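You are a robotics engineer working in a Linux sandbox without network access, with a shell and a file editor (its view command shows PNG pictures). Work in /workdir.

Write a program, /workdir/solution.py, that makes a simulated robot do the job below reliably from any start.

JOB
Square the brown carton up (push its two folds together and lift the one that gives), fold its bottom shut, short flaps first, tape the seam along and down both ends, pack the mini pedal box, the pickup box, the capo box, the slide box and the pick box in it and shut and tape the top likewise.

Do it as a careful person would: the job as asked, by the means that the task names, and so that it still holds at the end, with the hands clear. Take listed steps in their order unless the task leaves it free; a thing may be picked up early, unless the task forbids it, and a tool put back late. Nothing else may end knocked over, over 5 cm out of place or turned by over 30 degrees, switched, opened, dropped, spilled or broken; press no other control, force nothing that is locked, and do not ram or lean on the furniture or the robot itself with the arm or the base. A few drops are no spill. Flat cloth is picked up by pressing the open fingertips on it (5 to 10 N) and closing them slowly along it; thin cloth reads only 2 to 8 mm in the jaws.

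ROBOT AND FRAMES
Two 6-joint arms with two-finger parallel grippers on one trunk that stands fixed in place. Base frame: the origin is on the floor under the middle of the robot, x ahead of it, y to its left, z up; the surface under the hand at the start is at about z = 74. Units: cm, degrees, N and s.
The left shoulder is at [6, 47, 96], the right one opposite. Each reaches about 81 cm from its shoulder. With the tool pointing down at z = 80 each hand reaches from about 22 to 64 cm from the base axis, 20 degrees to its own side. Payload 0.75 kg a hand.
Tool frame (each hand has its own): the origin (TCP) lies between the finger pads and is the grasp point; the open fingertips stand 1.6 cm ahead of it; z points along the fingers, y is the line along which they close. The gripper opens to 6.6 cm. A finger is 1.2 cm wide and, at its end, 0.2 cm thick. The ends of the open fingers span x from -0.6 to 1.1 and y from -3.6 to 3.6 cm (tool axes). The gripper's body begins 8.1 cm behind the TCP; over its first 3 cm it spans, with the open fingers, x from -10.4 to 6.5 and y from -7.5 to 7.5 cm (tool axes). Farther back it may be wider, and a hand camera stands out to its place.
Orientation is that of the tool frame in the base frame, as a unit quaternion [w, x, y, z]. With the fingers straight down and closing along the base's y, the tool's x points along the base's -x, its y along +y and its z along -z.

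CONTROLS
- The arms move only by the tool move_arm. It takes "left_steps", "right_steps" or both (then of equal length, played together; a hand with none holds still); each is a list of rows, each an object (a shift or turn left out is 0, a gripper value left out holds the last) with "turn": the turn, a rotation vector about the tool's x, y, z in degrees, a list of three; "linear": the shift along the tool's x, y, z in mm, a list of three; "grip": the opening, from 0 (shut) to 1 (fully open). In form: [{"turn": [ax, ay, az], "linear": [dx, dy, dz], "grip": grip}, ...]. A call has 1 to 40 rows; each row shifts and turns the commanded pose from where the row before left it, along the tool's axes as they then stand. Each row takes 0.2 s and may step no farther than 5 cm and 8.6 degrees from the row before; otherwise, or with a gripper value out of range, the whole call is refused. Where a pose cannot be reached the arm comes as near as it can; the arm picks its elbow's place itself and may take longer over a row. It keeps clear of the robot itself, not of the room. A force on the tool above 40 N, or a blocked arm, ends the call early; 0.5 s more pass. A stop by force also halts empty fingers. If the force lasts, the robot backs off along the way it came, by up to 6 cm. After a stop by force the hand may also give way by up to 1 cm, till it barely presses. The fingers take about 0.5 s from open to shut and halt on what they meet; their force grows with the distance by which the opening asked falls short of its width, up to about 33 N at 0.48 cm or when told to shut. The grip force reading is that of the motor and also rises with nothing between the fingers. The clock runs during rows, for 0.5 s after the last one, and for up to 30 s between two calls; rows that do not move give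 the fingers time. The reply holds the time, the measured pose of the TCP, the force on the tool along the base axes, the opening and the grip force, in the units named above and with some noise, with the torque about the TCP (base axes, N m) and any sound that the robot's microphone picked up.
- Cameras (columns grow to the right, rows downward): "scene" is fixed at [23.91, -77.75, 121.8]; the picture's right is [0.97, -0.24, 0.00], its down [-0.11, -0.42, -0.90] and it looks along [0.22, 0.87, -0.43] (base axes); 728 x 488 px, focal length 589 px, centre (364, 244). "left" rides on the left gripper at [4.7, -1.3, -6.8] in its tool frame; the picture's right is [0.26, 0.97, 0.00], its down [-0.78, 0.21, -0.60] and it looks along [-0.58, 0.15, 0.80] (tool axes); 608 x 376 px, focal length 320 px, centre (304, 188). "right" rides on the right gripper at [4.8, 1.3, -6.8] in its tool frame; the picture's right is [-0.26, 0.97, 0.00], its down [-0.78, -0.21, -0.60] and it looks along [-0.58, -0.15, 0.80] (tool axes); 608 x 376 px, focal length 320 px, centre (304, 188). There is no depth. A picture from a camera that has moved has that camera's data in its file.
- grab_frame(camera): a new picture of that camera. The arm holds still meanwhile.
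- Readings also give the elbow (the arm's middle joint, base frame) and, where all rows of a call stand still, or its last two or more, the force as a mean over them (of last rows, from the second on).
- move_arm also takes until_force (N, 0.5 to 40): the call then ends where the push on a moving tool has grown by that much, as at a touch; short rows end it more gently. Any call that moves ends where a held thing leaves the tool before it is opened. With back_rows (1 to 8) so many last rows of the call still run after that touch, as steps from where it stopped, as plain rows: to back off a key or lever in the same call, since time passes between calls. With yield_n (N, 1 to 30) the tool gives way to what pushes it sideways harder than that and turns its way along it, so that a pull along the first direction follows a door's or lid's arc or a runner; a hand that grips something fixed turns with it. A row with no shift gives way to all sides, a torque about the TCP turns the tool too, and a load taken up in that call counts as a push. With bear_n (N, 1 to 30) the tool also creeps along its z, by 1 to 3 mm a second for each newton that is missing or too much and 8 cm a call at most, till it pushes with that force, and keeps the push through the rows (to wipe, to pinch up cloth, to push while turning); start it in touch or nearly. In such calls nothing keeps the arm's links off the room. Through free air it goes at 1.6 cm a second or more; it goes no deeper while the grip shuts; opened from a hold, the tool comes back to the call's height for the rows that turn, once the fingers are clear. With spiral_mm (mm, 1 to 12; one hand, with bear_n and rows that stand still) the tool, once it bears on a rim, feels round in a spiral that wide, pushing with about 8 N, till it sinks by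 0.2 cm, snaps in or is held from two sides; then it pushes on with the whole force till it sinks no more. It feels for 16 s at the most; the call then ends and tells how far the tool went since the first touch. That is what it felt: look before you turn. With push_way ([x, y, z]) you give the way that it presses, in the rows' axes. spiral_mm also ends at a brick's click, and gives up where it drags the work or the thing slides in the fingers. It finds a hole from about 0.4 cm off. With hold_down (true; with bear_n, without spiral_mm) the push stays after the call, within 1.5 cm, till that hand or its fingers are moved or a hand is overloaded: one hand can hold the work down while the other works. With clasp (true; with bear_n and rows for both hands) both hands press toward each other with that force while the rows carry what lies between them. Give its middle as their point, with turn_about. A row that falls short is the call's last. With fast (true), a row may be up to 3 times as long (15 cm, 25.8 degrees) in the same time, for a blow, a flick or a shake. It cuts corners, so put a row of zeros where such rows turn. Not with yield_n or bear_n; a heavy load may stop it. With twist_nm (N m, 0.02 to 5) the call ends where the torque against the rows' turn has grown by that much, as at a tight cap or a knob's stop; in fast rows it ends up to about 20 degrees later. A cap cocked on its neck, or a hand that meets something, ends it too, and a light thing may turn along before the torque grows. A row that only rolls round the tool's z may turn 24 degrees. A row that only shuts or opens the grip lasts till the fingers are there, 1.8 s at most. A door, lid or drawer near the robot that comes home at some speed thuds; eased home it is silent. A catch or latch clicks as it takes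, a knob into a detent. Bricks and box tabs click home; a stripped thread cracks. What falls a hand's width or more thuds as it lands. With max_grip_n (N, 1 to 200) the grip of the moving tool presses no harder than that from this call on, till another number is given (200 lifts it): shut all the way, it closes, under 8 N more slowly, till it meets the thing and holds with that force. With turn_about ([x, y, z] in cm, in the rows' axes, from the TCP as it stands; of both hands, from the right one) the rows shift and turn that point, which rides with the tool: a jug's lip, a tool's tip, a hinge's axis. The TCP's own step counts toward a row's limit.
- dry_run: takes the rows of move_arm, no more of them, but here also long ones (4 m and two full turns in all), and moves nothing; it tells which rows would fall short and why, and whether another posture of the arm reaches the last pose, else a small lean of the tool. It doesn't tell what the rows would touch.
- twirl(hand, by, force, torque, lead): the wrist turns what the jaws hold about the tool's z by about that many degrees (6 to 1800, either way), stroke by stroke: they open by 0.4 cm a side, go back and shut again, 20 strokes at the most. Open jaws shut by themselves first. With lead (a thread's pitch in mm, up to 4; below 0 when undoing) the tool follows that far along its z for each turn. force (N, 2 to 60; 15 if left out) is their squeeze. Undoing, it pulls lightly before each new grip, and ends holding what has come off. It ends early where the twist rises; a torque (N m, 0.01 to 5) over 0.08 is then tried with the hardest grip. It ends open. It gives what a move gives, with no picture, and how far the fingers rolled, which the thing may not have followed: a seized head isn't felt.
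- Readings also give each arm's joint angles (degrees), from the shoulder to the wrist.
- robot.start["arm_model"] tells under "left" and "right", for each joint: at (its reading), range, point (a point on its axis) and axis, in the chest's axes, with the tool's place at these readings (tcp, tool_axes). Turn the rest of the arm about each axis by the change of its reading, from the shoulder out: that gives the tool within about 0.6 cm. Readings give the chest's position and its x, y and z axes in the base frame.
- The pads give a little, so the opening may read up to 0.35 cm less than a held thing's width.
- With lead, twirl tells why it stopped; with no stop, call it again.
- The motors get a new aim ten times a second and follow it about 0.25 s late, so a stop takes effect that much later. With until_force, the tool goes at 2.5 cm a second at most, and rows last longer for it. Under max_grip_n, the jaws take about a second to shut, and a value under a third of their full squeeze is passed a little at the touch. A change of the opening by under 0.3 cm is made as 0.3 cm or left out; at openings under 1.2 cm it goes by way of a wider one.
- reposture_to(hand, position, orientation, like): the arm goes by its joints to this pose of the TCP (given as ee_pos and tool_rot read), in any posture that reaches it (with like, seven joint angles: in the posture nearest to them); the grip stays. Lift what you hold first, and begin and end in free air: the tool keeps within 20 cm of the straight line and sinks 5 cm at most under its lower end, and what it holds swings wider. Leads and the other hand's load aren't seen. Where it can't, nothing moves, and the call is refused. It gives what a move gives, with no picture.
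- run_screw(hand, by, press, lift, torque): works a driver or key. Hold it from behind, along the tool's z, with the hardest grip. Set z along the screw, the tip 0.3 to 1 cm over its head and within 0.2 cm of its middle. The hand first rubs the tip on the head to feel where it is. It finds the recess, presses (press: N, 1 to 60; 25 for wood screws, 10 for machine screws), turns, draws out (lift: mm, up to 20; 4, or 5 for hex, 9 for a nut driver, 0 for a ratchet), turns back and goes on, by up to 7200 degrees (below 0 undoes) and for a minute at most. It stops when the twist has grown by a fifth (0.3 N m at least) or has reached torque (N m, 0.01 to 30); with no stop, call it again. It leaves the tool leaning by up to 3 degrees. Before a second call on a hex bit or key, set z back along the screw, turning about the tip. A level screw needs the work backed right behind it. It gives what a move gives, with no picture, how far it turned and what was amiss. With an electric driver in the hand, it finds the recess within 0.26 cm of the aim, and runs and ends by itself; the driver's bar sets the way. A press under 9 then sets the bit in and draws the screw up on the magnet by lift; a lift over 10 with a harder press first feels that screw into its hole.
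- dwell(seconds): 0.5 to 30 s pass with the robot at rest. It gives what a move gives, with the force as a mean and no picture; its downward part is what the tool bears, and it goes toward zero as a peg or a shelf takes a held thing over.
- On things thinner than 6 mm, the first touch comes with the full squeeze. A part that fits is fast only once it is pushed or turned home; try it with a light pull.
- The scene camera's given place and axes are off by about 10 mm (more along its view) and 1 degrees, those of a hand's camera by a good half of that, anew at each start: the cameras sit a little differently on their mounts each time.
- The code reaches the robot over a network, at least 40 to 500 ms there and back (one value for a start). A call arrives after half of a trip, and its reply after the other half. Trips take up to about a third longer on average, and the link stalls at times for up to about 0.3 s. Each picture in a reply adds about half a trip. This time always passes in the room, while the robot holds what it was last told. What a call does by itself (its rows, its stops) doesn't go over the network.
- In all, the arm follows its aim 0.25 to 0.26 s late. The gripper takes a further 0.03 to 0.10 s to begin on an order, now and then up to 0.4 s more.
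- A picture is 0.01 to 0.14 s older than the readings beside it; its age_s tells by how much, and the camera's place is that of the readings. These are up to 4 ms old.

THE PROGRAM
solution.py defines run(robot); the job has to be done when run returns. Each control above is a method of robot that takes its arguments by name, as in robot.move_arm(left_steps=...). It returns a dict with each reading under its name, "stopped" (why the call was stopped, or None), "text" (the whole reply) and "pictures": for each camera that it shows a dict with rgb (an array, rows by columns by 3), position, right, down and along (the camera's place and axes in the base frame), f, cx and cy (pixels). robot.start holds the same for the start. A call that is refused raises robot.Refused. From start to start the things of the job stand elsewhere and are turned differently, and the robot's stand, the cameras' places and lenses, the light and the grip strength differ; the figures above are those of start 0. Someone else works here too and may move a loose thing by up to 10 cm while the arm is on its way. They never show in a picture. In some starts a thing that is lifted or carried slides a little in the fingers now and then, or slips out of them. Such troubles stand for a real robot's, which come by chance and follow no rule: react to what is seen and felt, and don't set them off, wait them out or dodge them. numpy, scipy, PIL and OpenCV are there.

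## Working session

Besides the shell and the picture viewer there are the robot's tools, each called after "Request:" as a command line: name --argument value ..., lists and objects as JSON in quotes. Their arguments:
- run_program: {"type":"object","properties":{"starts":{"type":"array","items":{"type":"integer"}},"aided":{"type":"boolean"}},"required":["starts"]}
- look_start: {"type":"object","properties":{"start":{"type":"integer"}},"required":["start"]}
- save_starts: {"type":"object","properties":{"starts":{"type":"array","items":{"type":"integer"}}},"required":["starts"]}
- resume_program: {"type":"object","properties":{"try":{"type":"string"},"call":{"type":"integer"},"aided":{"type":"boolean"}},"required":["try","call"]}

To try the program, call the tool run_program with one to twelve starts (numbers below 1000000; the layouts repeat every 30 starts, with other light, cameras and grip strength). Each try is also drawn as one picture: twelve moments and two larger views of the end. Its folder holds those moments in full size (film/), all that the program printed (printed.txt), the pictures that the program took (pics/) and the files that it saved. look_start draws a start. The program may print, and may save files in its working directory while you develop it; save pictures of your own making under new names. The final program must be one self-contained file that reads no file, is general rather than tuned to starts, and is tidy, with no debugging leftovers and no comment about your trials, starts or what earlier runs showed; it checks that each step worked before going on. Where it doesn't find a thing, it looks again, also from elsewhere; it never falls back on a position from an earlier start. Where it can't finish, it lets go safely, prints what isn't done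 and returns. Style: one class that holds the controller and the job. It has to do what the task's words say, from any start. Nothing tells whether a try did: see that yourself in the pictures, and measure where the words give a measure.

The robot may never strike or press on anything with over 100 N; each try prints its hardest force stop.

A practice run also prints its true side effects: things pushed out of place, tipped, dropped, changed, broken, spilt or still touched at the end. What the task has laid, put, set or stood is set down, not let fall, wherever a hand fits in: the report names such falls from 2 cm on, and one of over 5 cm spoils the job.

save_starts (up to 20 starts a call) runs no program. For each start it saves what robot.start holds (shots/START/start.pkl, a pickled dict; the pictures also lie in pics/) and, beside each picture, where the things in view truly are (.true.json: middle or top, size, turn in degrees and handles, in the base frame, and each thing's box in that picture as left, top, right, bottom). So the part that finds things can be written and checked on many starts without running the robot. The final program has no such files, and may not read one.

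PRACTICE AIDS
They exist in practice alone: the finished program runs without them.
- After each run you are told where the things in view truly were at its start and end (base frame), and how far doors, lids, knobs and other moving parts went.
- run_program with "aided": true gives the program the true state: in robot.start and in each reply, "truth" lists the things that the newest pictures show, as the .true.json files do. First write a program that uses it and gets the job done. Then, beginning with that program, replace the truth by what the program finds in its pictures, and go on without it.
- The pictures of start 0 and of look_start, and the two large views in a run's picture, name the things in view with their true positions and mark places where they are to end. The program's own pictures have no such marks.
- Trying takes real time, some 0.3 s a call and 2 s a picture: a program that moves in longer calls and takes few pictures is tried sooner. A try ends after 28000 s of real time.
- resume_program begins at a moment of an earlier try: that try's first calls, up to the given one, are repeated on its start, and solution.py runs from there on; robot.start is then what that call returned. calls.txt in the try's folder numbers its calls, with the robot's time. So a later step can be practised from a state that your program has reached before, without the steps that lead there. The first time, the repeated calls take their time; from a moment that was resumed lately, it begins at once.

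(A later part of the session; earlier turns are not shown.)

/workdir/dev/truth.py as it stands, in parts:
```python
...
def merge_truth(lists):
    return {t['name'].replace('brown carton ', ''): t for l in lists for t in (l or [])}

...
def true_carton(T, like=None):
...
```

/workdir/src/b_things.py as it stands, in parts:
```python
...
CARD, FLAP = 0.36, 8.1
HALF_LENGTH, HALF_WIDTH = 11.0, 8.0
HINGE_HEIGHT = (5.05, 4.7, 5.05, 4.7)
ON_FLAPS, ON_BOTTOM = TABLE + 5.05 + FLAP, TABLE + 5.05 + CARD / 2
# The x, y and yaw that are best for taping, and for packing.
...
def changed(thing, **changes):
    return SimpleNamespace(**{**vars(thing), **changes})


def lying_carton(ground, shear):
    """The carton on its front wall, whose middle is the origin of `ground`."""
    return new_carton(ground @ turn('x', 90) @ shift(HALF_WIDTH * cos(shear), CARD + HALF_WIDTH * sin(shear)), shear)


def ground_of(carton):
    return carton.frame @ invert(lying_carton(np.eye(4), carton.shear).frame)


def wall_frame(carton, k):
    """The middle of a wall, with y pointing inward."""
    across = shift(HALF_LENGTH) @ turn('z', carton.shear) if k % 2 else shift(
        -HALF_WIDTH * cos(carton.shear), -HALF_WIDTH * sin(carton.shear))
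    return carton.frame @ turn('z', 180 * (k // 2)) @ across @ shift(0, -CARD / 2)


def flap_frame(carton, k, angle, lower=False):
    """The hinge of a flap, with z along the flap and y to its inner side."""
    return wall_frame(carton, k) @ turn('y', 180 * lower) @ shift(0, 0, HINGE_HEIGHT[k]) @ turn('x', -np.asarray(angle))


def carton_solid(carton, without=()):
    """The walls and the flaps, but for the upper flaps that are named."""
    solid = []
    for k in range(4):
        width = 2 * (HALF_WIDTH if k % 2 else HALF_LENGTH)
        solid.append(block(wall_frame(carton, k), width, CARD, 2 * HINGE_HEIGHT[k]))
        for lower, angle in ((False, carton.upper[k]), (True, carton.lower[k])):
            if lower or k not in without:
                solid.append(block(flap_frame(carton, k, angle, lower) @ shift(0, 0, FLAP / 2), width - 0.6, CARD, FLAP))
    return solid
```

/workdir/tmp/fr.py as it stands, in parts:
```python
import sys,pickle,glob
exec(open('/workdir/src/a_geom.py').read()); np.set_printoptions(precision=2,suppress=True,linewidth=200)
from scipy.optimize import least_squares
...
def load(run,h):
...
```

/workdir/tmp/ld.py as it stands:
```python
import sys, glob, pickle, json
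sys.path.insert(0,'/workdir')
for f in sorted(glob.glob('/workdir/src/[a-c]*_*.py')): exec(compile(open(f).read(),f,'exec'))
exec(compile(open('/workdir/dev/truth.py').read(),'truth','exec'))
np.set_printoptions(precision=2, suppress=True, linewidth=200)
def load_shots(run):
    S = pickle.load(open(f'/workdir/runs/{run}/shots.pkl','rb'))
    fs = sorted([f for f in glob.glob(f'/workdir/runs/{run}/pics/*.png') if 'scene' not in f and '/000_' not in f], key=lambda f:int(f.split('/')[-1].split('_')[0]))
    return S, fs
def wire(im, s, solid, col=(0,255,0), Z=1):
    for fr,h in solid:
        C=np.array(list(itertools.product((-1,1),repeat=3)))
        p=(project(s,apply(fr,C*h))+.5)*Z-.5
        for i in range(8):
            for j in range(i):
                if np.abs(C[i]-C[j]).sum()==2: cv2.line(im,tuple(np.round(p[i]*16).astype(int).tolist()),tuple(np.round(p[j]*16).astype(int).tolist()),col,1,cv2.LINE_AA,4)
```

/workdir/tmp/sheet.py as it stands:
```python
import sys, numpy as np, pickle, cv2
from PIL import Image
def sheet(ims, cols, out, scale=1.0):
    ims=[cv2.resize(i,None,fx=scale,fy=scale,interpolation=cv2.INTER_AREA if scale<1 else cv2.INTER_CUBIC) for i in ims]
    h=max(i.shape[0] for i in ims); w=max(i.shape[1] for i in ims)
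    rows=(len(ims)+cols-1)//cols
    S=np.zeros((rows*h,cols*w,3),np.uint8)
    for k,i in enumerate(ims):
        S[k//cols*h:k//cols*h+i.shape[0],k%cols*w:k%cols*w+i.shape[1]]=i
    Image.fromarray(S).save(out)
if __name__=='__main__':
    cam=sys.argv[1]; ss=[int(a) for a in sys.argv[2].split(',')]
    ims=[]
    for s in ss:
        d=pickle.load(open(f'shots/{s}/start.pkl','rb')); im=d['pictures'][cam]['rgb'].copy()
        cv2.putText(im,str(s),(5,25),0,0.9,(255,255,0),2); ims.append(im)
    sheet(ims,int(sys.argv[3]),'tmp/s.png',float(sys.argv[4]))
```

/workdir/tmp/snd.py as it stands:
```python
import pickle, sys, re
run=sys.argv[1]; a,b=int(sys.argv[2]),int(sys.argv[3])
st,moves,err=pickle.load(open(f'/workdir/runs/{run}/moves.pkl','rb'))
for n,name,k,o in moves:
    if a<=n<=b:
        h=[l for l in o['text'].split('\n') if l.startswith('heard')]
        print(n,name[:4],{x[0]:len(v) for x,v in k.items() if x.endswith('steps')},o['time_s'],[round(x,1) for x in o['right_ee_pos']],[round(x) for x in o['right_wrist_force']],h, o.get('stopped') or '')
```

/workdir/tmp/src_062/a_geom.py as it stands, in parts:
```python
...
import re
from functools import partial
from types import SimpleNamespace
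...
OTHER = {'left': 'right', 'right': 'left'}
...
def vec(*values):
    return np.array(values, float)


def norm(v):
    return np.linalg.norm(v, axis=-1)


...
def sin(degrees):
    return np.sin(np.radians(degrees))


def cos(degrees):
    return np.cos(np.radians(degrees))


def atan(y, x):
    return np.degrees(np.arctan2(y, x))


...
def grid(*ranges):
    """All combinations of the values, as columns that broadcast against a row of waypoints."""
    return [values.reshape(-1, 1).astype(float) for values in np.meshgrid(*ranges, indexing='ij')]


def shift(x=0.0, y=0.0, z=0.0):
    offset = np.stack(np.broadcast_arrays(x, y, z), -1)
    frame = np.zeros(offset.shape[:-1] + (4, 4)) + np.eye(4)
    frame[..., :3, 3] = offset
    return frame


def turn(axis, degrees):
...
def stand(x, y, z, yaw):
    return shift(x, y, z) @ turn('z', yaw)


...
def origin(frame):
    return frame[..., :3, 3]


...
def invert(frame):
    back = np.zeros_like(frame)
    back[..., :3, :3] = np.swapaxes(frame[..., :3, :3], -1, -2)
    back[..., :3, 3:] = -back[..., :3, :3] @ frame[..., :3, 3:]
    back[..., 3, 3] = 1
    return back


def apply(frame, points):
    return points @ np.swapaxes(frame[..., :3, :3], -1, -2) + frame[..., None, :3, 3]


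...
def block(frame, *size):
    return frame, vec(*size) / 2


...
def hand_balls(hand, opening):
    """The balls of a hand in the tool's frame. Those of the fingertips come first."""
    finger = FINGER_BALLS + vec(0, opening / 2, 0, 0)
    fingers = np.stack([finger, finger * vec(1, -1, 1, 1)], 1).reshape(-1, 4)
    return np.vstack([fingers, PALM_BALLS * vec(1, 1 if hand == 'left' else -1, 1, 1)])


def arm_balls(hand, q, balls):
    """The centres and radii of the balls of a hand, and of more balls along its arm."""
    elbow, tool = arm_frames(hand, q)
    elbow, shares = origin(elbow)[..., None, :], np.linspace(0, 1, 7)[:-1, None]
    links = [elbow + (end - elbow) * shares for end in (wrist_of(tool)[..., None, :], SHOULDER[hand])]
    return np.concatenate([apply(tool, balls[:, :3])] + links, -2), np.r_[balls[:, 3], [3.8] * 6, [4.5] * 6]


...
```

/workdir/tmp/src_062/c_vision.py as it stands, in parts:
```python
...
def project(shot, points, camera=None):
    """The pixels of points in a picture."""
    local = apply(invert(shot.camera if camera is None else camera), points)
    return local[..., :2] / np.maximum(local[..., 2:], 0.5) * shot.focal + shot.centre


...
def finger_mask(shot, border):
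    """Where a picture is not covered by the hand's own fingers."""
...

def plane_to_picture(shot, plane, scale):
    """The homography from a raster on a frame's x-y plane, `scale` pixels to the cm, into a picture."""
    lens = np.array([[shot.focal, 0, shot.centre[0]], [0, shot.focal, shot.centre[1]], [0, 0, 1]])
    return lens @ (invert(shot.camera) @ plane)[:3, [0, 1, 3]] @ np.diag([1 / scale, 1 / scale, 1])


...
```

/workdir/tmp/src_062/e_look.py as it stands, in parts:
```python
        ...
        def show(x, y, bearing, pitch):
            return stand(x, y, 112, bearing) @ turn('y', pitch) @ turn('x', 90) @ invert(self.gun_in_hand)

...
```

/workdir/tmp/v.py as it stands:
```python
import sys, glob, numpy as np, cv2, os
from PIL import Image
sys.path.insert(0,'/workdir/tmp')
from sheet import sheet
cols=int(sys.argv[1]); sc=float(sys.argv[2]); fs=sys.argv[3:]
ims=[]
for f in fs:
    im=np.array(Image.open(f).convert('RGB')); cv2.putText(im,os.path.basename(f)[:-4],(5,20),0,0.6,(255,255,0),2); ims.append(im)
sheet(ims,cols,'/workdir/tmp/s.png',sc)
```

```bash
cd /workdir; cat >> tmp/ld.py <<'E'
def shots_of(run, calls=None):
    """the shots of a run, with their pictures"""
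    S, fs = load_shots(run)
    assert len(S) == len(fs), (len(S), len(fs))
    out = []
    for s, f in zip(S, fs):
        if calls is None or s.call in calls or s.step in calls:
            s.rgb = cv2.cvtColor(cv2.imread(f), cv2.COLOR_BGR2RGB); s.run = run; out.append(s)
    return out
def sheet(ims, cols, scale=1, name='/workdir/tmp/s.png'):
    ims = [cv2.resize(i, None, fx=scale, fy=scale, interpolation=cv2.INTER_AREA) if scale != 1 else i for i in ims]
    ims += [ims[0]*0]*(-len(ims) % cols)
    cv2.imwrite(name, cv2.cvtColor(np.vstack([np.hstack(ims[i:i+cols]) for i in range(0, len(ims), cols)]), cv2.COLOR_RGB2BGR))
def tag(s, extra=''):
    im = s.rgb.copy(); cv2.putText(im, f'{s.call} {s.step} {extra}', (4, 22), 0, .7, (255, 255, 0), 2); return im
E
python3 - <<'E'
exec(open('/workdir/tmp/ld.py').read())
S=shots_of('065_start50',[192,193,208,209,224,225,533,534])
sheet([tag(s) for s in S],2,1)
E
```

```text
(no output)
```

View /workdir/tmp/s.png

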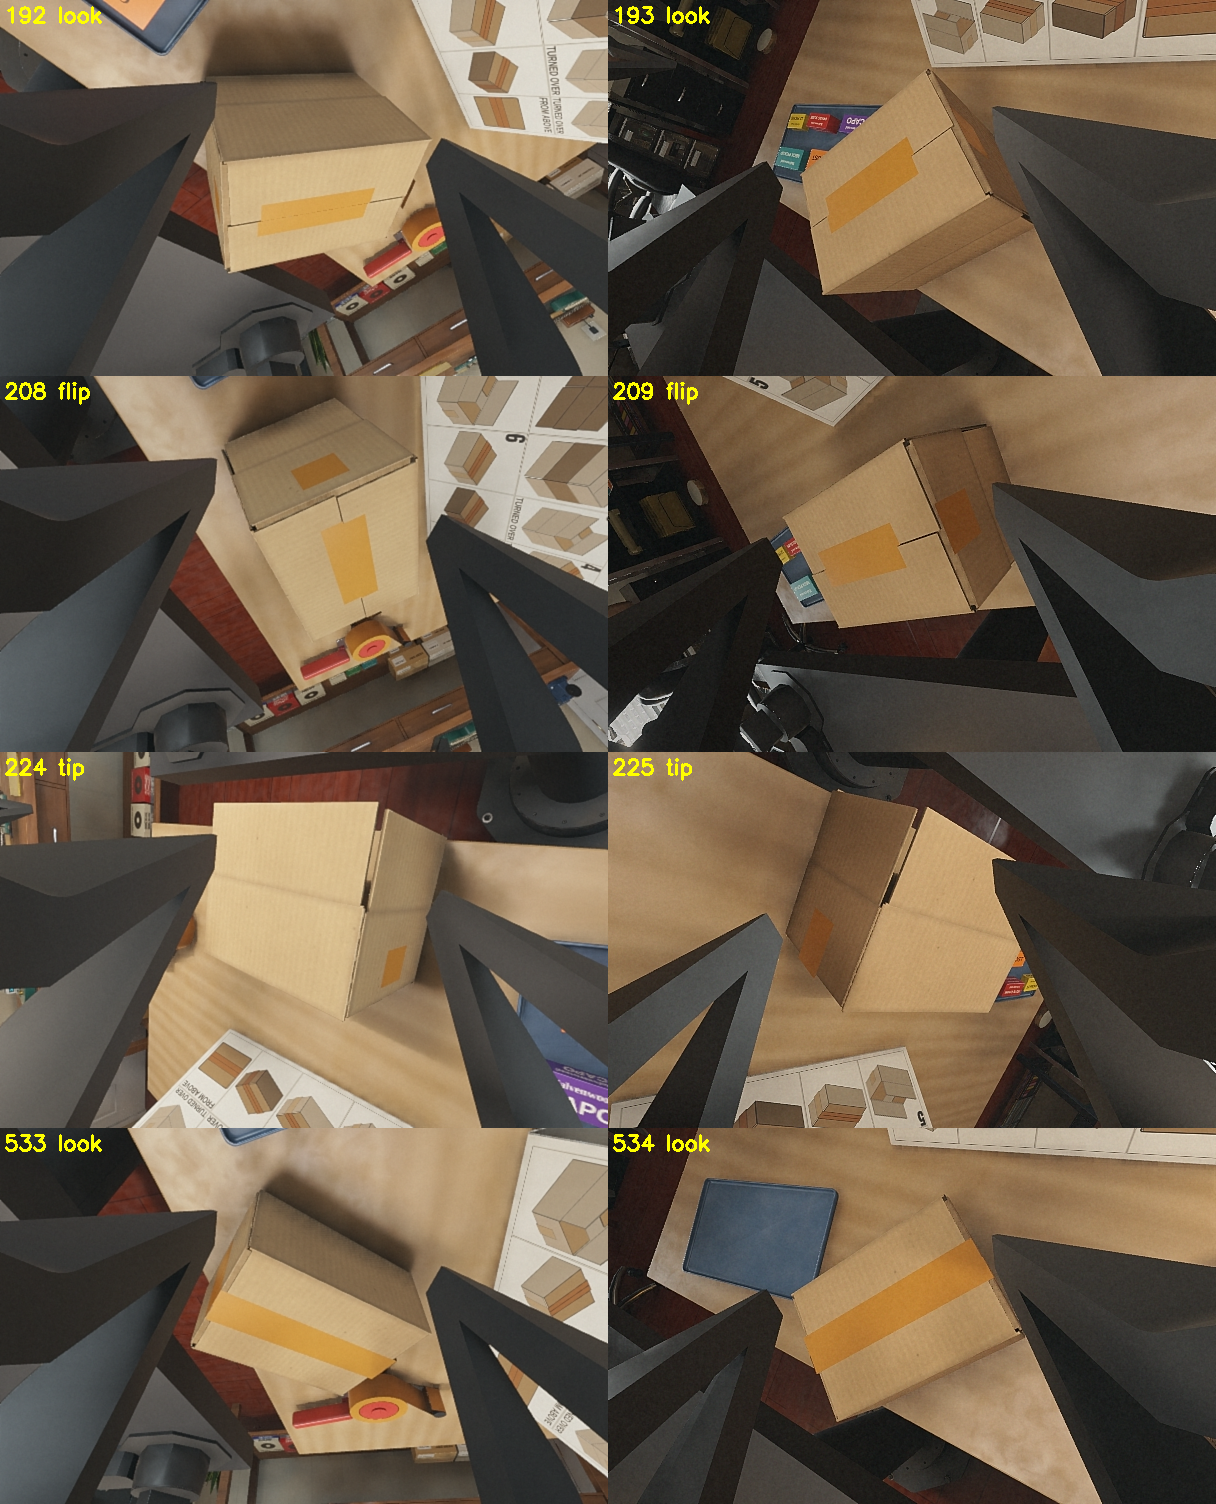

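```bash
cd /workdir; cat runs/065_start44/printed.txt | tail -8 | cut -c1-300; python3 tmp/snd.py 065_start44 130 140; python3 - <<'E'
import pickle
for r,a,b in (('065_start44',133,140),('065_start48',138,148),('065_start56',138,148),('065_start50',140,150)):
    st,moves,err=pickle.load(open(f'/workdir/runs/{r}/moves.pkl','rb'))
    print(r,[(n,o['right_grip_width'],o['right_finger_force'],k.get('max_grip_n')) for n,name,k,o in moves if a<=n<=b])
E
cat runs/065_start33/printed.txt | cut -c1-300; grep -E "box|packed" runs/065_start33/log.txt | cut -c1-200;  cat dev/layouts.py
```

```text
                   ~~~~^^
  File "solution.py", line 962, in look_at_held_gun
    self.see_held_gun(self.look_at(middle, ('left',), span=34, slants=(55, 70)))
    ~~~~~~~~~~~~~~~~~^^^^^^^^^^^^^^^^^^^^^^^^^^^^^^^^^^^^^^^^^^^^^^^^^^^^^^^^^^^
  File "solution.py", line 1758, in see_held_gun
    g = s.true_grip(s.truth_of(shots)['red tape gun']); print('   grip', origin(g), 'phi %.1f' % atan(g[0, 2], -g[2, 2]), s.width('right')); s.hold_gun(g)
                    ~~~~~~~~~~~~~~~~~^^^^^^^^^^^^^^^^
KeyError: 'red tape gun'
130 dwel {} 269.9 [34.8, -54.9, 97.4] [-1, 1, 4] [] 
131 move {'r': 31} 276.9 [40.8, -55.1, 85.2] [-1, 1, 5] [] 
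134 move {'r': 7} 280.2 [42.1, -54.8, 77.4] [-8, 0, 4] [] 
135 move {'r': 3} 282.1 [42.2, -54.8, 77.5] [-5, 0, 6] [] 
136 move {'r': 19} 285.5 [44.3, -54.7, 84.0] [-3, 0, 0] [] stopped in row 9 (right hand): the held thing left the tool; the commanded pose is now the measured one
137 move {'r': 11} 288.5 [49.5, -54.2, 90.9] [-11, 1, 0] [] 
138 move {'r': 5} 290.4 [49.5, -54.2, 90.9] [-7, 1, 0] [] 
139 move {'r': 7} 292.9 [48.7, -54.4, 98.3] [1, -2, -7] [] 
140 dwel {} 294.2 [48.7, -54.4, 98.3] [3, -1, -6] [] 
065_start44 [(134, 5.4, 0.1, None), (135, 2.17, 32.3, None), (136, 0.0, 0.1, 12), (137, 0.0, 0.0, 12), (138, 0.0, 0.1, 200), (139, 0.0, 0.0, None), (140, 0.0, 0.0, None)]
065_start48 [(140, 5.4, 0.0, None), (141, 2.16, 32.1, None), (142, 2.18, 13.9, 12), (143, 2.16, 31.5, 200), (144, 2.16, 31.5, None), (145, 2.16, 31.0, None), (146, 2.16, 31.8, None), (147, 2.16, 31.3, None)]
065_start56 [(140, 5.4, 0.0, None), (141, 2.18, 23.1, None), (142, 2.18, 11.6, 12), (143, 2.18, 23.0, 200), (144, 2.18, 22.6, None), (145, 2.18, 22.7, None), (146, 2.18, 22.4, None), (147, 2.18, 23.1, None)]
065_start50 [(142, 5.39, 0.0, None), (143, 2.18, 33.3, None), (144, 2.2, 13.9, 12), (145, 2.18, 32.6, 200), (146, 2.18, 32.1, None), (147, 2.18, 32.6, None), (148, 2.18, 32.1, None), (149, 2.18, 32.0, None)]
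   pts 748 top err 0.01 ground (46.4,-13.5,74.0,-95) gun (45.8,-46.7,76.9,-8) rel (33.1,2.3,2.9,87)
   grip [-4.8 -1.7  0.7] phi 55.4 2.16
TROUBLE in pedal the mini pedal box is not between the fingers 1568
square:26@53 stand:74@150 short:90@185 long:105@216 gun:136@260 inhand:145@278 tape:153@290 down:181@355 flip:192@380 tip:208@411 stand2:224@437 open:240@474 pickup:264@526 slide:292@578 pedal:320@631 end 646
   box pickup box (43.1,20.8,76.0,-179) was (43.1,20.8,76.0,-179)
   box pickup box (31.7,0.0,75.6,-179) was (31.5,-0.5,75.6,0)
   291 packed pickup box pickup(7.0,-1.9,-2.9,89)t0 e [-0.1, 0.2, 0.1] [0.2, 0.0, 0.3] F [2, -1, -1] [0, 0, -8] (36.5,-24.7,79.3,15) up1.00 sh92 U[-40, 0, 0, 0] L[90, 90, 90, 90]
   box slide box (49.1,30.1,76.0,179) was (49.1,30.1,76.0,179)
   box slide box (32.3,0.0,75.6,179) was (31.5,-0.5,75.6,0)
   319 packed slide box pickup(7.0,-1.9,-2.9,89)t0 slide (-5.7,-2.2,-3.0,89)t0 e [0.1, 0.3, -0.1] [0.0, -0.0, 0.1] F [4, 0, 0] [0, 0, -7] (36.5,-24.7,79.3,15) up1.00 sh92 U[-40, 0, 0, 0] L[90, 90, 90,
   box mini pedal box (57.1,21.0,76.6,-179) was (57.1,21.0,76.6,-179)
import json, glob, os, pickle
EDGE=[24.5,25,21,22,23,19,19,23,15,17,17,22,19,15,21,24,14,18,14,24,25,14,21,14,19,20,19,24,20,18]
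FOOT=[61,62,61,60,60,57,56,59,51,54,54,61,56,52,60,63,51,57,52,64,63,51,58,51,57,56,57,62,58,57]
def layout_truth(s):
    L = [json.load(open(f))['things'] for k in (s, s + 30, s + 60) for f in glob.glob(f'/workdir/shots/{k}/pics/*.true.json')]
    for f in glob.glob('/workdir/runs/*/survey.pkl'):
        if int(f.split('start')[1].split('/')[0]) % 30 == s:
            g = f.replace('survey.pkl', 'survey_truth.json')
            if not os.path.exists(g): json.dump(pickle.load(open(f, 'rb'))['truth'], open(g, 'w'))
    for f in glob.glob('/workdir/runs/*/survey_truth.json'):
        if int(f.split('start')[1].split('/')[0]) % 30 == s: L += json.load(open(f))
    return merge_truth(L)
def fake_gun(c, s):
    P = outline(GUN_HEAD + GUN_HANDLE); S = carton_solid(c)
    for y in np.arange(-25, -90, -.5):
        g = stand(FOOT[s] - 15, y, GUN_MIDDLE, s * 7 % 30 - 15)
        if distance(apply(g, P), S).min() > 1 + s * 3 % 7 and y < c.frame[1, 3] - 15: return g
def layout(s):
    T = layout_truth(s); w = SimpleNamespace(); c = true_carton(T)
    g = ground_of(c); w.carton = lying_carton(stand(g[0, 3], g[1, 3], TABLE, yaw_of(g)), 2); g = ground_of(w.carton)
    w.boxes = {k: true_frame(T[k]) for k in BOXES if k in T}
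    P = np.array([origin(f) for f in w.boxes.values()]); y = yaw_of(list(w.boxes.values())[0])
    w.tray = true_tray(T['blue order tray']) if 'blue order tray' in T else stand(*P.mean(0)[:2], TABLE, y)
    w.leaflet = true_leaflet(T['carton leaflet']) if 'carton leaflet' in T else stand(FOOT[s], -13, TABLE, 0)
    w.gun = true_frame(T['red tape gun']) if 'red tape gun' in T else fake_gun(w.carton, s)
    w.table = (EDGE[s], 100, -85, 55); w.known = [k for k in ('blue order tray', 'carton leaflet', 'red tape gun') if k in T]
    return w
```

```bash
cd /workdir; python3 tmp/v.py 4 0.5 runs/065_start33/film/0[4-9]*.png runs/065_start33/film/1*.png runs/065_start44/film/0[89]*.png runs/065_start44/film/1*.png; python3 -c "
from PIL import Image; print(Image.open('/workdir/tmp/s.png').size)"
```

```text
(1280, 600)
```

View /workdir/tmp/s.png

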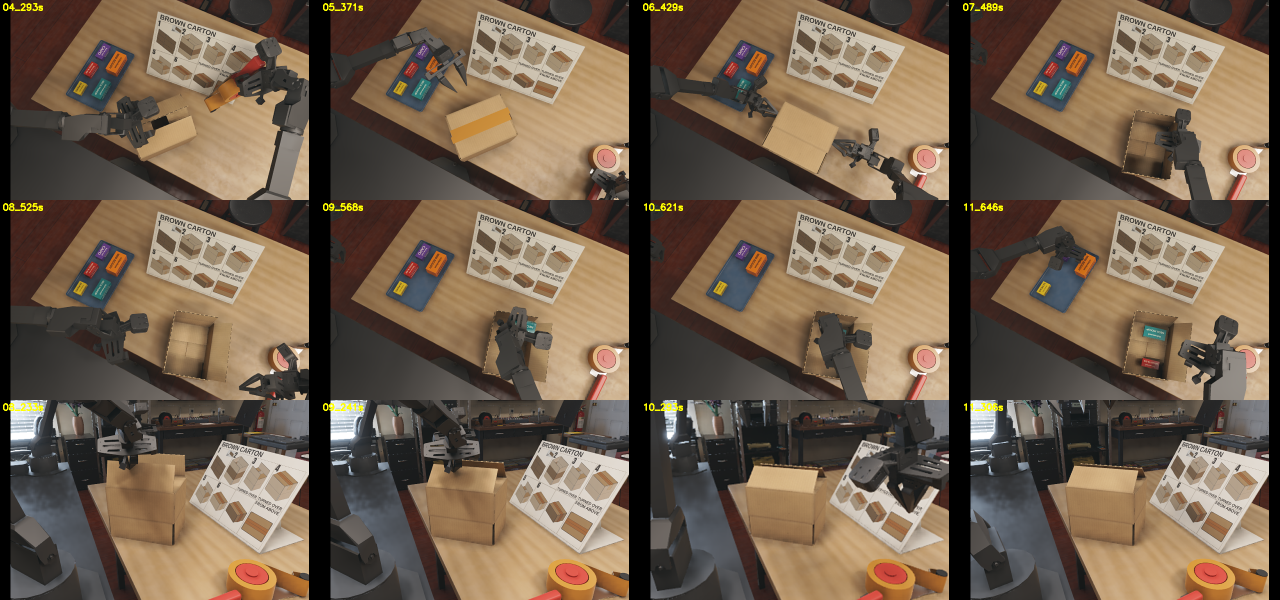

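```bash
cd /workdir; python3 - <<'E'
exec(open('/workdir/tmp/ld.py').read())
S=shots_of('065_start50',[137,140,150])+shots_of('065_start56',['inhand'])
ims=[]
for s in S:
    ims.append(tag(s))
sheet(ims,2,1)
print([t for t in S[0].truth if 'gun' in t['name']])
import json
for k in (0,1,2,8,13):
    T=json.load(open(glob.glob(f'/workdir/shots/{k}/pics/*scene.true.json')[0])); print(k,[ (a,b) for a,b in T.items() if a!='things'][:3], [(t['name'],t['centre'],t['size']) for t in T['things'] if 'leaflet' in t['name'] or 'table' in t['name'] or 'bench' in t['name']])
E
```

```text
[{'name': 'red tape gun', 'centre': [43.4, -64.0, 76.9], 'size': [30.7, 12.5, 5.8], 'yaw': 0.0, 'tilt': 0, 'foot_top_z': [74.0, 79.8], 'handles': [[34.0, -65.7, 76.9]]}]
0 [('time_s', 0.0)] []
1 [('time_s', 0.0)] []
2 [('time_s', 0.0)] []
8 [('time_s', 0.0)] []
13 [('time_s', 0.0)] []
```

View /workdir/tmp/s.png

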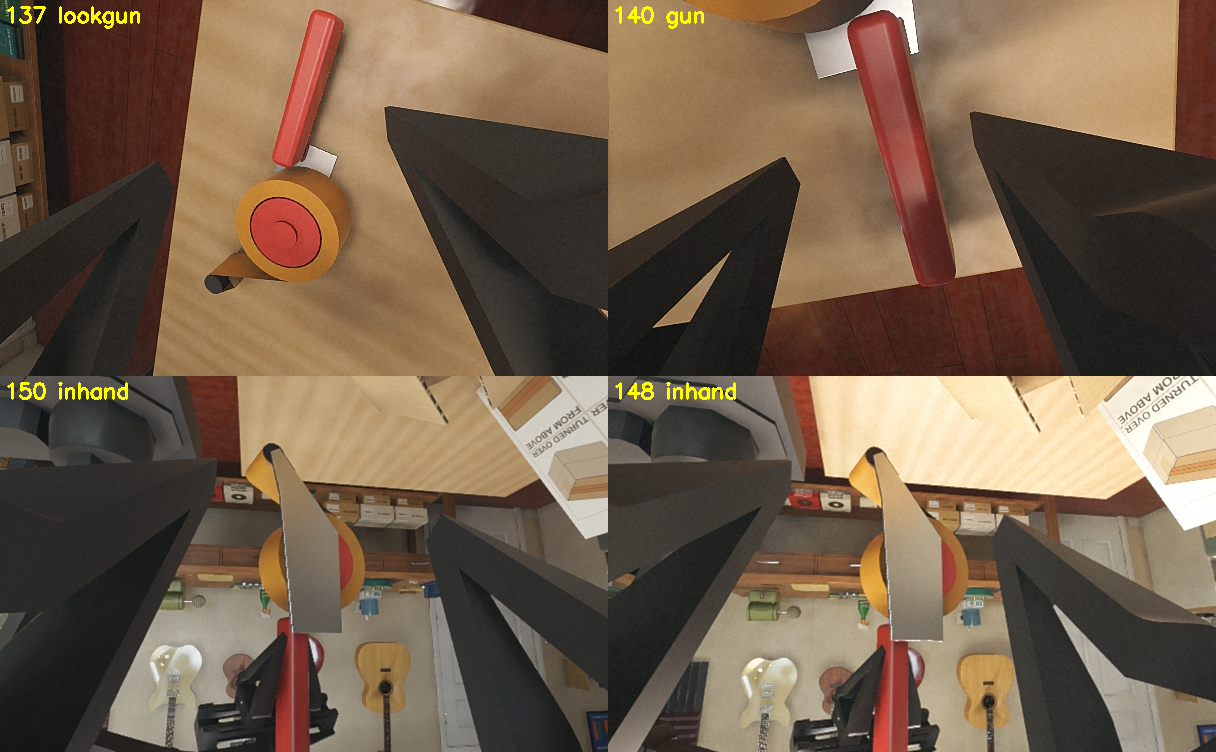

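```bash
cd /workdir
cat > src/c_w_fit.py <<'E'


# ---------------------------------------------------------------- fitting shapes to pictures

DIRECTIONS = 12
SHARP, WIDE = 0, 1


def edge_maps(shot):
    """How much more of an edge runs through each pixel than round about it, for each direction: sharp, and spread wide."""
    light, (v, u) = np.log(shot.rgb.astype(np.float32) + 15), np.mgrid[-6:7, -6:7]
    strength = []
    for angle in np.arange(DIRECTIONS) * 180 / DIRECTIONS:
        along, across = u * cos(angle) + v * sin(angle), v * cos(angle) - u * sin(angle)
        step = cv2.filter2D(light, -1, across * np.exp(-(along / 3.5) ** 2 - (across / 1.2) ** 2))
        strength.append(np.sqrt(cv2.transform(step * step, np.ones((1, 3)))))
    peak, grain = cv2.dilate(np.max(strength, 0), np.ones((3, 3))) + 1e-6, np.median(strength[0][shot.free > 0])
    maps = np.zeros((2, DIRECTIONS) + shot.free.shape, np.int8)
    for k, edge in enumerate(strength):
        edge = (edge / peak) ** 3 * edge ** 2 / (edge ** 2 + (4 * grain) ** 2) * shot.free
        for level, spread in enumerate((edge, cv2.dilate(edge, np.ones((7, 7))))):
            spread = cv2.blur(cv2.GaussianBlur(spread, (0, 0), 0.6 + 1.6 * level), (1, 1)) - cv2.blur(spread, (15 + 30 * level,) * 2)
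            maps[level, k] = 120 * spread * shot.free
    return maps


def edge_pieces(solid):
    """Short pieces of the edges of a solid: their starts and ends in turn."""
    ends = [apply(frame, block_pieces(*half)) for frame, half in solid]
    stack = np.broadcast_shapes(*[part.shape[:-2] for part in ends])
    return np.concatenate([np.broadcast_to(part, stack + part.shape[-2:]) for part in ends], -2)


@cache
def block_pieces(*half):
    pieces = set()
    for axis in np.flatnonzero(vec(*half) > 0.25):
        marks = np.linspace(-half[axis], half[axis], int(half[axis] / 0.6) + 2)
        for corner in itertools.product(*[(-h, h) for h in half]):
            points = [corner[:axis] + (mark,) + corner[axis + 1:] for mark in marks]
            pieces.update(zip(points, points[1:]))
    return np.reshape(sorted(pieces), (-1, 3))


def in_sight(shot, points, solid):
    """Which points no block of the solid hides from the camera."""
    seen = np.ones(points.shape[:-1], bool)
    for frame, half in solid:
        if half.min() > 0:
            eye = apply(invert(frame), origin(shot.camera)[None])
            way = apply(invert(frame), points) - eye + 1e-9
            middle, reach = -eye / way, (half - 0.03) / np.abs(way)
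            enter, leave = (middle - reach).max(-1), (middle + reach).min(-1)
            seen = seen & ((enter > leave) | (enter > 1) | (leave < 0))
    return seen


def looked_up(image, pixels, *layer):
    """The values of an image at pixels, and nought outside it."""
    u, v = (np.clip(np.rint(pixels[..., k]), 0, image.shape[-1 - k] - 1).astype(int) for k in (0, 1))
    return image[(*layer, v, u)]


def support(shot, pieces, level, camera=None):
    """For each piece of an edge, how well a picture bears it out, and how much it could."""
    if shot.edges is None:
        shot.edges = edge_maps(shot)
    pixels = project(shot, pieces, camera).astype(np.float32)
    middle, way = (pixels[..., ::2, :] + pixels[..., 1::2, :]) / 2, pixels[..., 1::2, :] - pixels[..., ::2, :]
    direction = np.rint(atan(way[..., 1], way[..., 0]) * (DIRECTIONS / 180)).astype(int) % DIRECTIONS
    length = np.minimum(np.hypot(way[..., 0], way[..., 1]), 14)
    return looked_up(shot.edges, middle, level, direction) * length / 120, looked_up(shot.free, middle) * length


def seen_pieces(shot, pieces, solid):
    return in_sight(shot, (pieces[..., ::2, :] + pieces[..., 1::2, :]) / 2, solid)


def agreement(shots, solid, around, level=SHARP):
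    """The length in pixels of a solid's edges that the pictures bear out, and the length that they could show."""
    pieces = edge_pieces(solid)
    return sum((np.array(support(shot, pieces, level)) * seen_pieces(shot, pieces, solid + around)).sum(-1) for shot in shots)


def likely_shifts(shots, solid, around, pivot, reach, swing, count=3):
    """The shifts over the table, and the turns about a pivot, that bring a solid's edges best onto those of the pictures."""
    steps = np.hstack(grid(*[np.arange(-reach, reach + 0.1, 1.0)] * 2, np.arange(-swing, swing + 0.1, 4)))
    back = invert(shift(*pivot) @ stand(steps[:, 0], steps[:, 1], 0, steps[:, 2]) @ shift(*-pivot))
    pieces, score = edge_pieces(solid), np.zeros(len(steps))
    for shot in shots:
        seen = pieces.reshape(-1, 2, 3)[seen_pieces(shot, pieces, solid + around)]
        seen = seen[::len(seen) // 160 + 1].reshape(-1, 3)
        for batch in np.array_split(np.arange(len(steps)), len(steps) // 1500 + 1):
            score[batch] += support(shot, seen, WIDE, back[batch] @ shot.camera)[0].sum(-1)
    found = []
    for _ in range(count):
        found.append(steps[score.argmax()])
        score[norm((steps - found[-1]) / (1, 1, 4)) < 2.5] = -np.inf
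    return found


def refine(shots, shape, values, steps, around, stages=((WIDE, 1), (WIDE, 0.5), (SHARP, 0.3), (SHARP, 0.12))):
    """Changes the values till the edges of the solid shape(*values) lie best on those of the pictures."""
    nudges = np.hstack(grid(*[(0, -step, step) if step else (0,) for step in steps]))
    for level, scale in stages:
        solid = shape(*values)
        seen = [np.repeat(seen_pieces(shot, edge_pieces(solid), solid + around), 2) for shot in shots]
        for _ in range(6):
            pieces = edge_pieces(shape(*(values + scale * nudges).T))
            best = np.argmax(sum(support(shot, pieces[:, part], level)[0].sum(-1) for shot, part in zip(shots, seen)))
            values = values + scale * nudges[best]
            if not best:
                break
    return values


def lying(carton):
    return carton.frame[..., 2, 2].max() < 0.5


def nudged(carton, x, y, yaw, shear):
    """The carton shifted and turned on the table, and with another shear."""
    base = shift(x, y) @ (ground_of(carton) if lying(carton) else carton.frame) @ turn('z', yaw)
    return changed(carton, frame=lying_carton(base, shear).frame if lying(carton) else base, shear=shear)


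def fit_flaps(shots, carton, around):
    """The carton with its upper flaps at the angles that the pictures show."""
    for k in (0, 2, 1, 3):
        angles = np.arange(-70, 131 if k % 2 else 91, 2.0)
        flap, rest = [flap_block(carton, k, angles)], carton_solid(carton, (k,)) + around
        score = agreement(shots, flap, rest)[0] + agreement(shots, flap, rest, WIDE)[0] / 2
        score += 20 * np.exp(-((angles - carton.upper[k]) / 8) ** 2)
        carton = changed(carton, upper=carton.upper[:k] + [angles[score.argmax()]] + carton.upper[k + 1:])
    return carton


def fit_carton(shots, guess, around, reach=12, swing=24):
    """The carton that the pictures show near a guessed one, with the length and the share of its edges that they bear out."""
    def fitted(carton, step, stages):
        shape = partial(nudged, carton)
        return shape(*refine(shots, lambda *values: carton_solid(shape(*values)), vec(*step, carton.shear), (0.5, 0.5, 2, 3), around, stages))

    pivot = origin(ground_of(guess) if lying(guess) else guess.frame)
    found = [fitted(guess, step, ((WIDE, 1), (SHARP, 0.4)))
             for step in likely_shifts(shots, carton_solid(guess), around, pivot, reach, swing)]
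    carton = max(found, key=lambda carton: agreement(shots, carton_solid(carton), around)[0])
    if not lying(carton):
        carton = fit_flaps(shots, carton, around)
    carton = fitted(carton, (0, 0, 0), ((SHARP, 0.3), (SHARP, 0.12)))
    borne, length = agreement(shots, carton_solid(carton), around)
    return carton, borne, borne / (length + 1)
E
python3 - <<'E'
import re
p='/workdir/src/b_things.py'; s=open(p).read()
old=s[s.index('def carton_solid'):]
new='''def flap_block(carton, k, angle, lower=False):
    return block(flap_frame(carton, k, angle, lower) @ shift(0, 0, FLAP / 2), WALL_WIDTH[k] - 0.6, CARD, FLAP)


def carton_solid(carton, without=()):
    """The walls and the flaps, but for the upper flaps that are named."""
    return ([block(wall_frame(carton, k), WALL_WIDTH[k], CARD, 2 * HINGE_HEIGHT[k]) for k in range(4)]
            + [flap_block(carton, k, carton.lower[k], True) for k in range(4)]
            + [flap_block(carton, k, carton.upper[k]) for k in range(4) if k not in without])
'''
s=s.replace(old,new).replace("HINGE_HEIGHT = (5.05, 4.7, 5.05, 4.7)\n","WALL_WIDTH, HINGE_HEIGHT = (2 * HALF_LENGTH, 2 * HALF_WIDTH) * 2, (5.05, 4.7) * 2\n")
open(p,'w').write(s)
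p='/workdir/src/a_geom.py'; s=open(p).read()
s=s.replace('from functools import partial','from functools import cache, partial'); open(p,'w').write(s)
p='/workdir/src/c_vision.py'; s=open(p).read()
s=s.replace('''def plane_to_picture(''','''def free_view(shot, centres, radii):
    """Where a picture shows neither its border, nor the hand's own fingers, nor the balls of the other arm."""
    free, depths = finger_mask(shot, 5), apply(invert(shot.camera), centres)[:, 2]
    for pixel, radius, depth in zip(project(shot, centres), radii, depths):
        if depth > 6:
            cv2.circle(free, np.rint(pixel).astype(int).tolist(), int((radius + 0.5) * shot.focal / depth), 0, -1)
    return np.pad(free[3:-3, 3:-3], 3)


def plane_to_picture(''')
open(p,'w').write(s)
E
cat >> tmp/ld.py <<'E'
def ready(s):
    o = OTHER[s.hand]
    s.free = free_view(s, *arm_balls(o, s.state['q'][o], hand_balls(o, s.state['width'][o]))); s.edges = None
    return s
def groups(run, pred=lambda s: True):
    """shots taken together"""
    G = []
    for s in shots_of(run):
        if not pred(s): continue
        if G and G[-1][-1].call == s.call - 1: G[-1].append(s)
        else: G.append([s])
    return G
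RUNS65 = ['065_start%d' % k for k in (50, 48, 56, 38, 42, 33, 52, 44)]
E
cat > tmp/t_edge.py <<'E'
exec(open('/workdir/tmp/ld.py').read())
import time
S=[ready(s) for s in shots_of('065_start50',[43,89,104,264])]
ims=[]
for s in S:
    t=time.time(); s.edges=edge_maps(s); print(time.time()-t)
    im=s.rgb.copy(); c=true_carton(merge_truth([s.truth]), s.state['carton'])
    P=edge_pieces(carton_solid(c)); v=seen_pieces(s,P,carton_solid(c)); px=project(s,P).reshape(-1,2,2)[v]
    for a,b in px: cv2.circle(im,tuple(np.rint((a+b)/2).astype(int).tolist()),0,(0,0,255),-1)
    e=np.clip(s.edges[0].max(0).astype(int)*3,0,255).astype(np.uint8)
    ims+=[im,np.dstack([e]*3)]
sheet(ims,2,1)
E
python3 tmp/t_edge.py
```

```text
0.3180811405181885
0.30019116401672363
0.29685521125793457
0.30321502685546875
```

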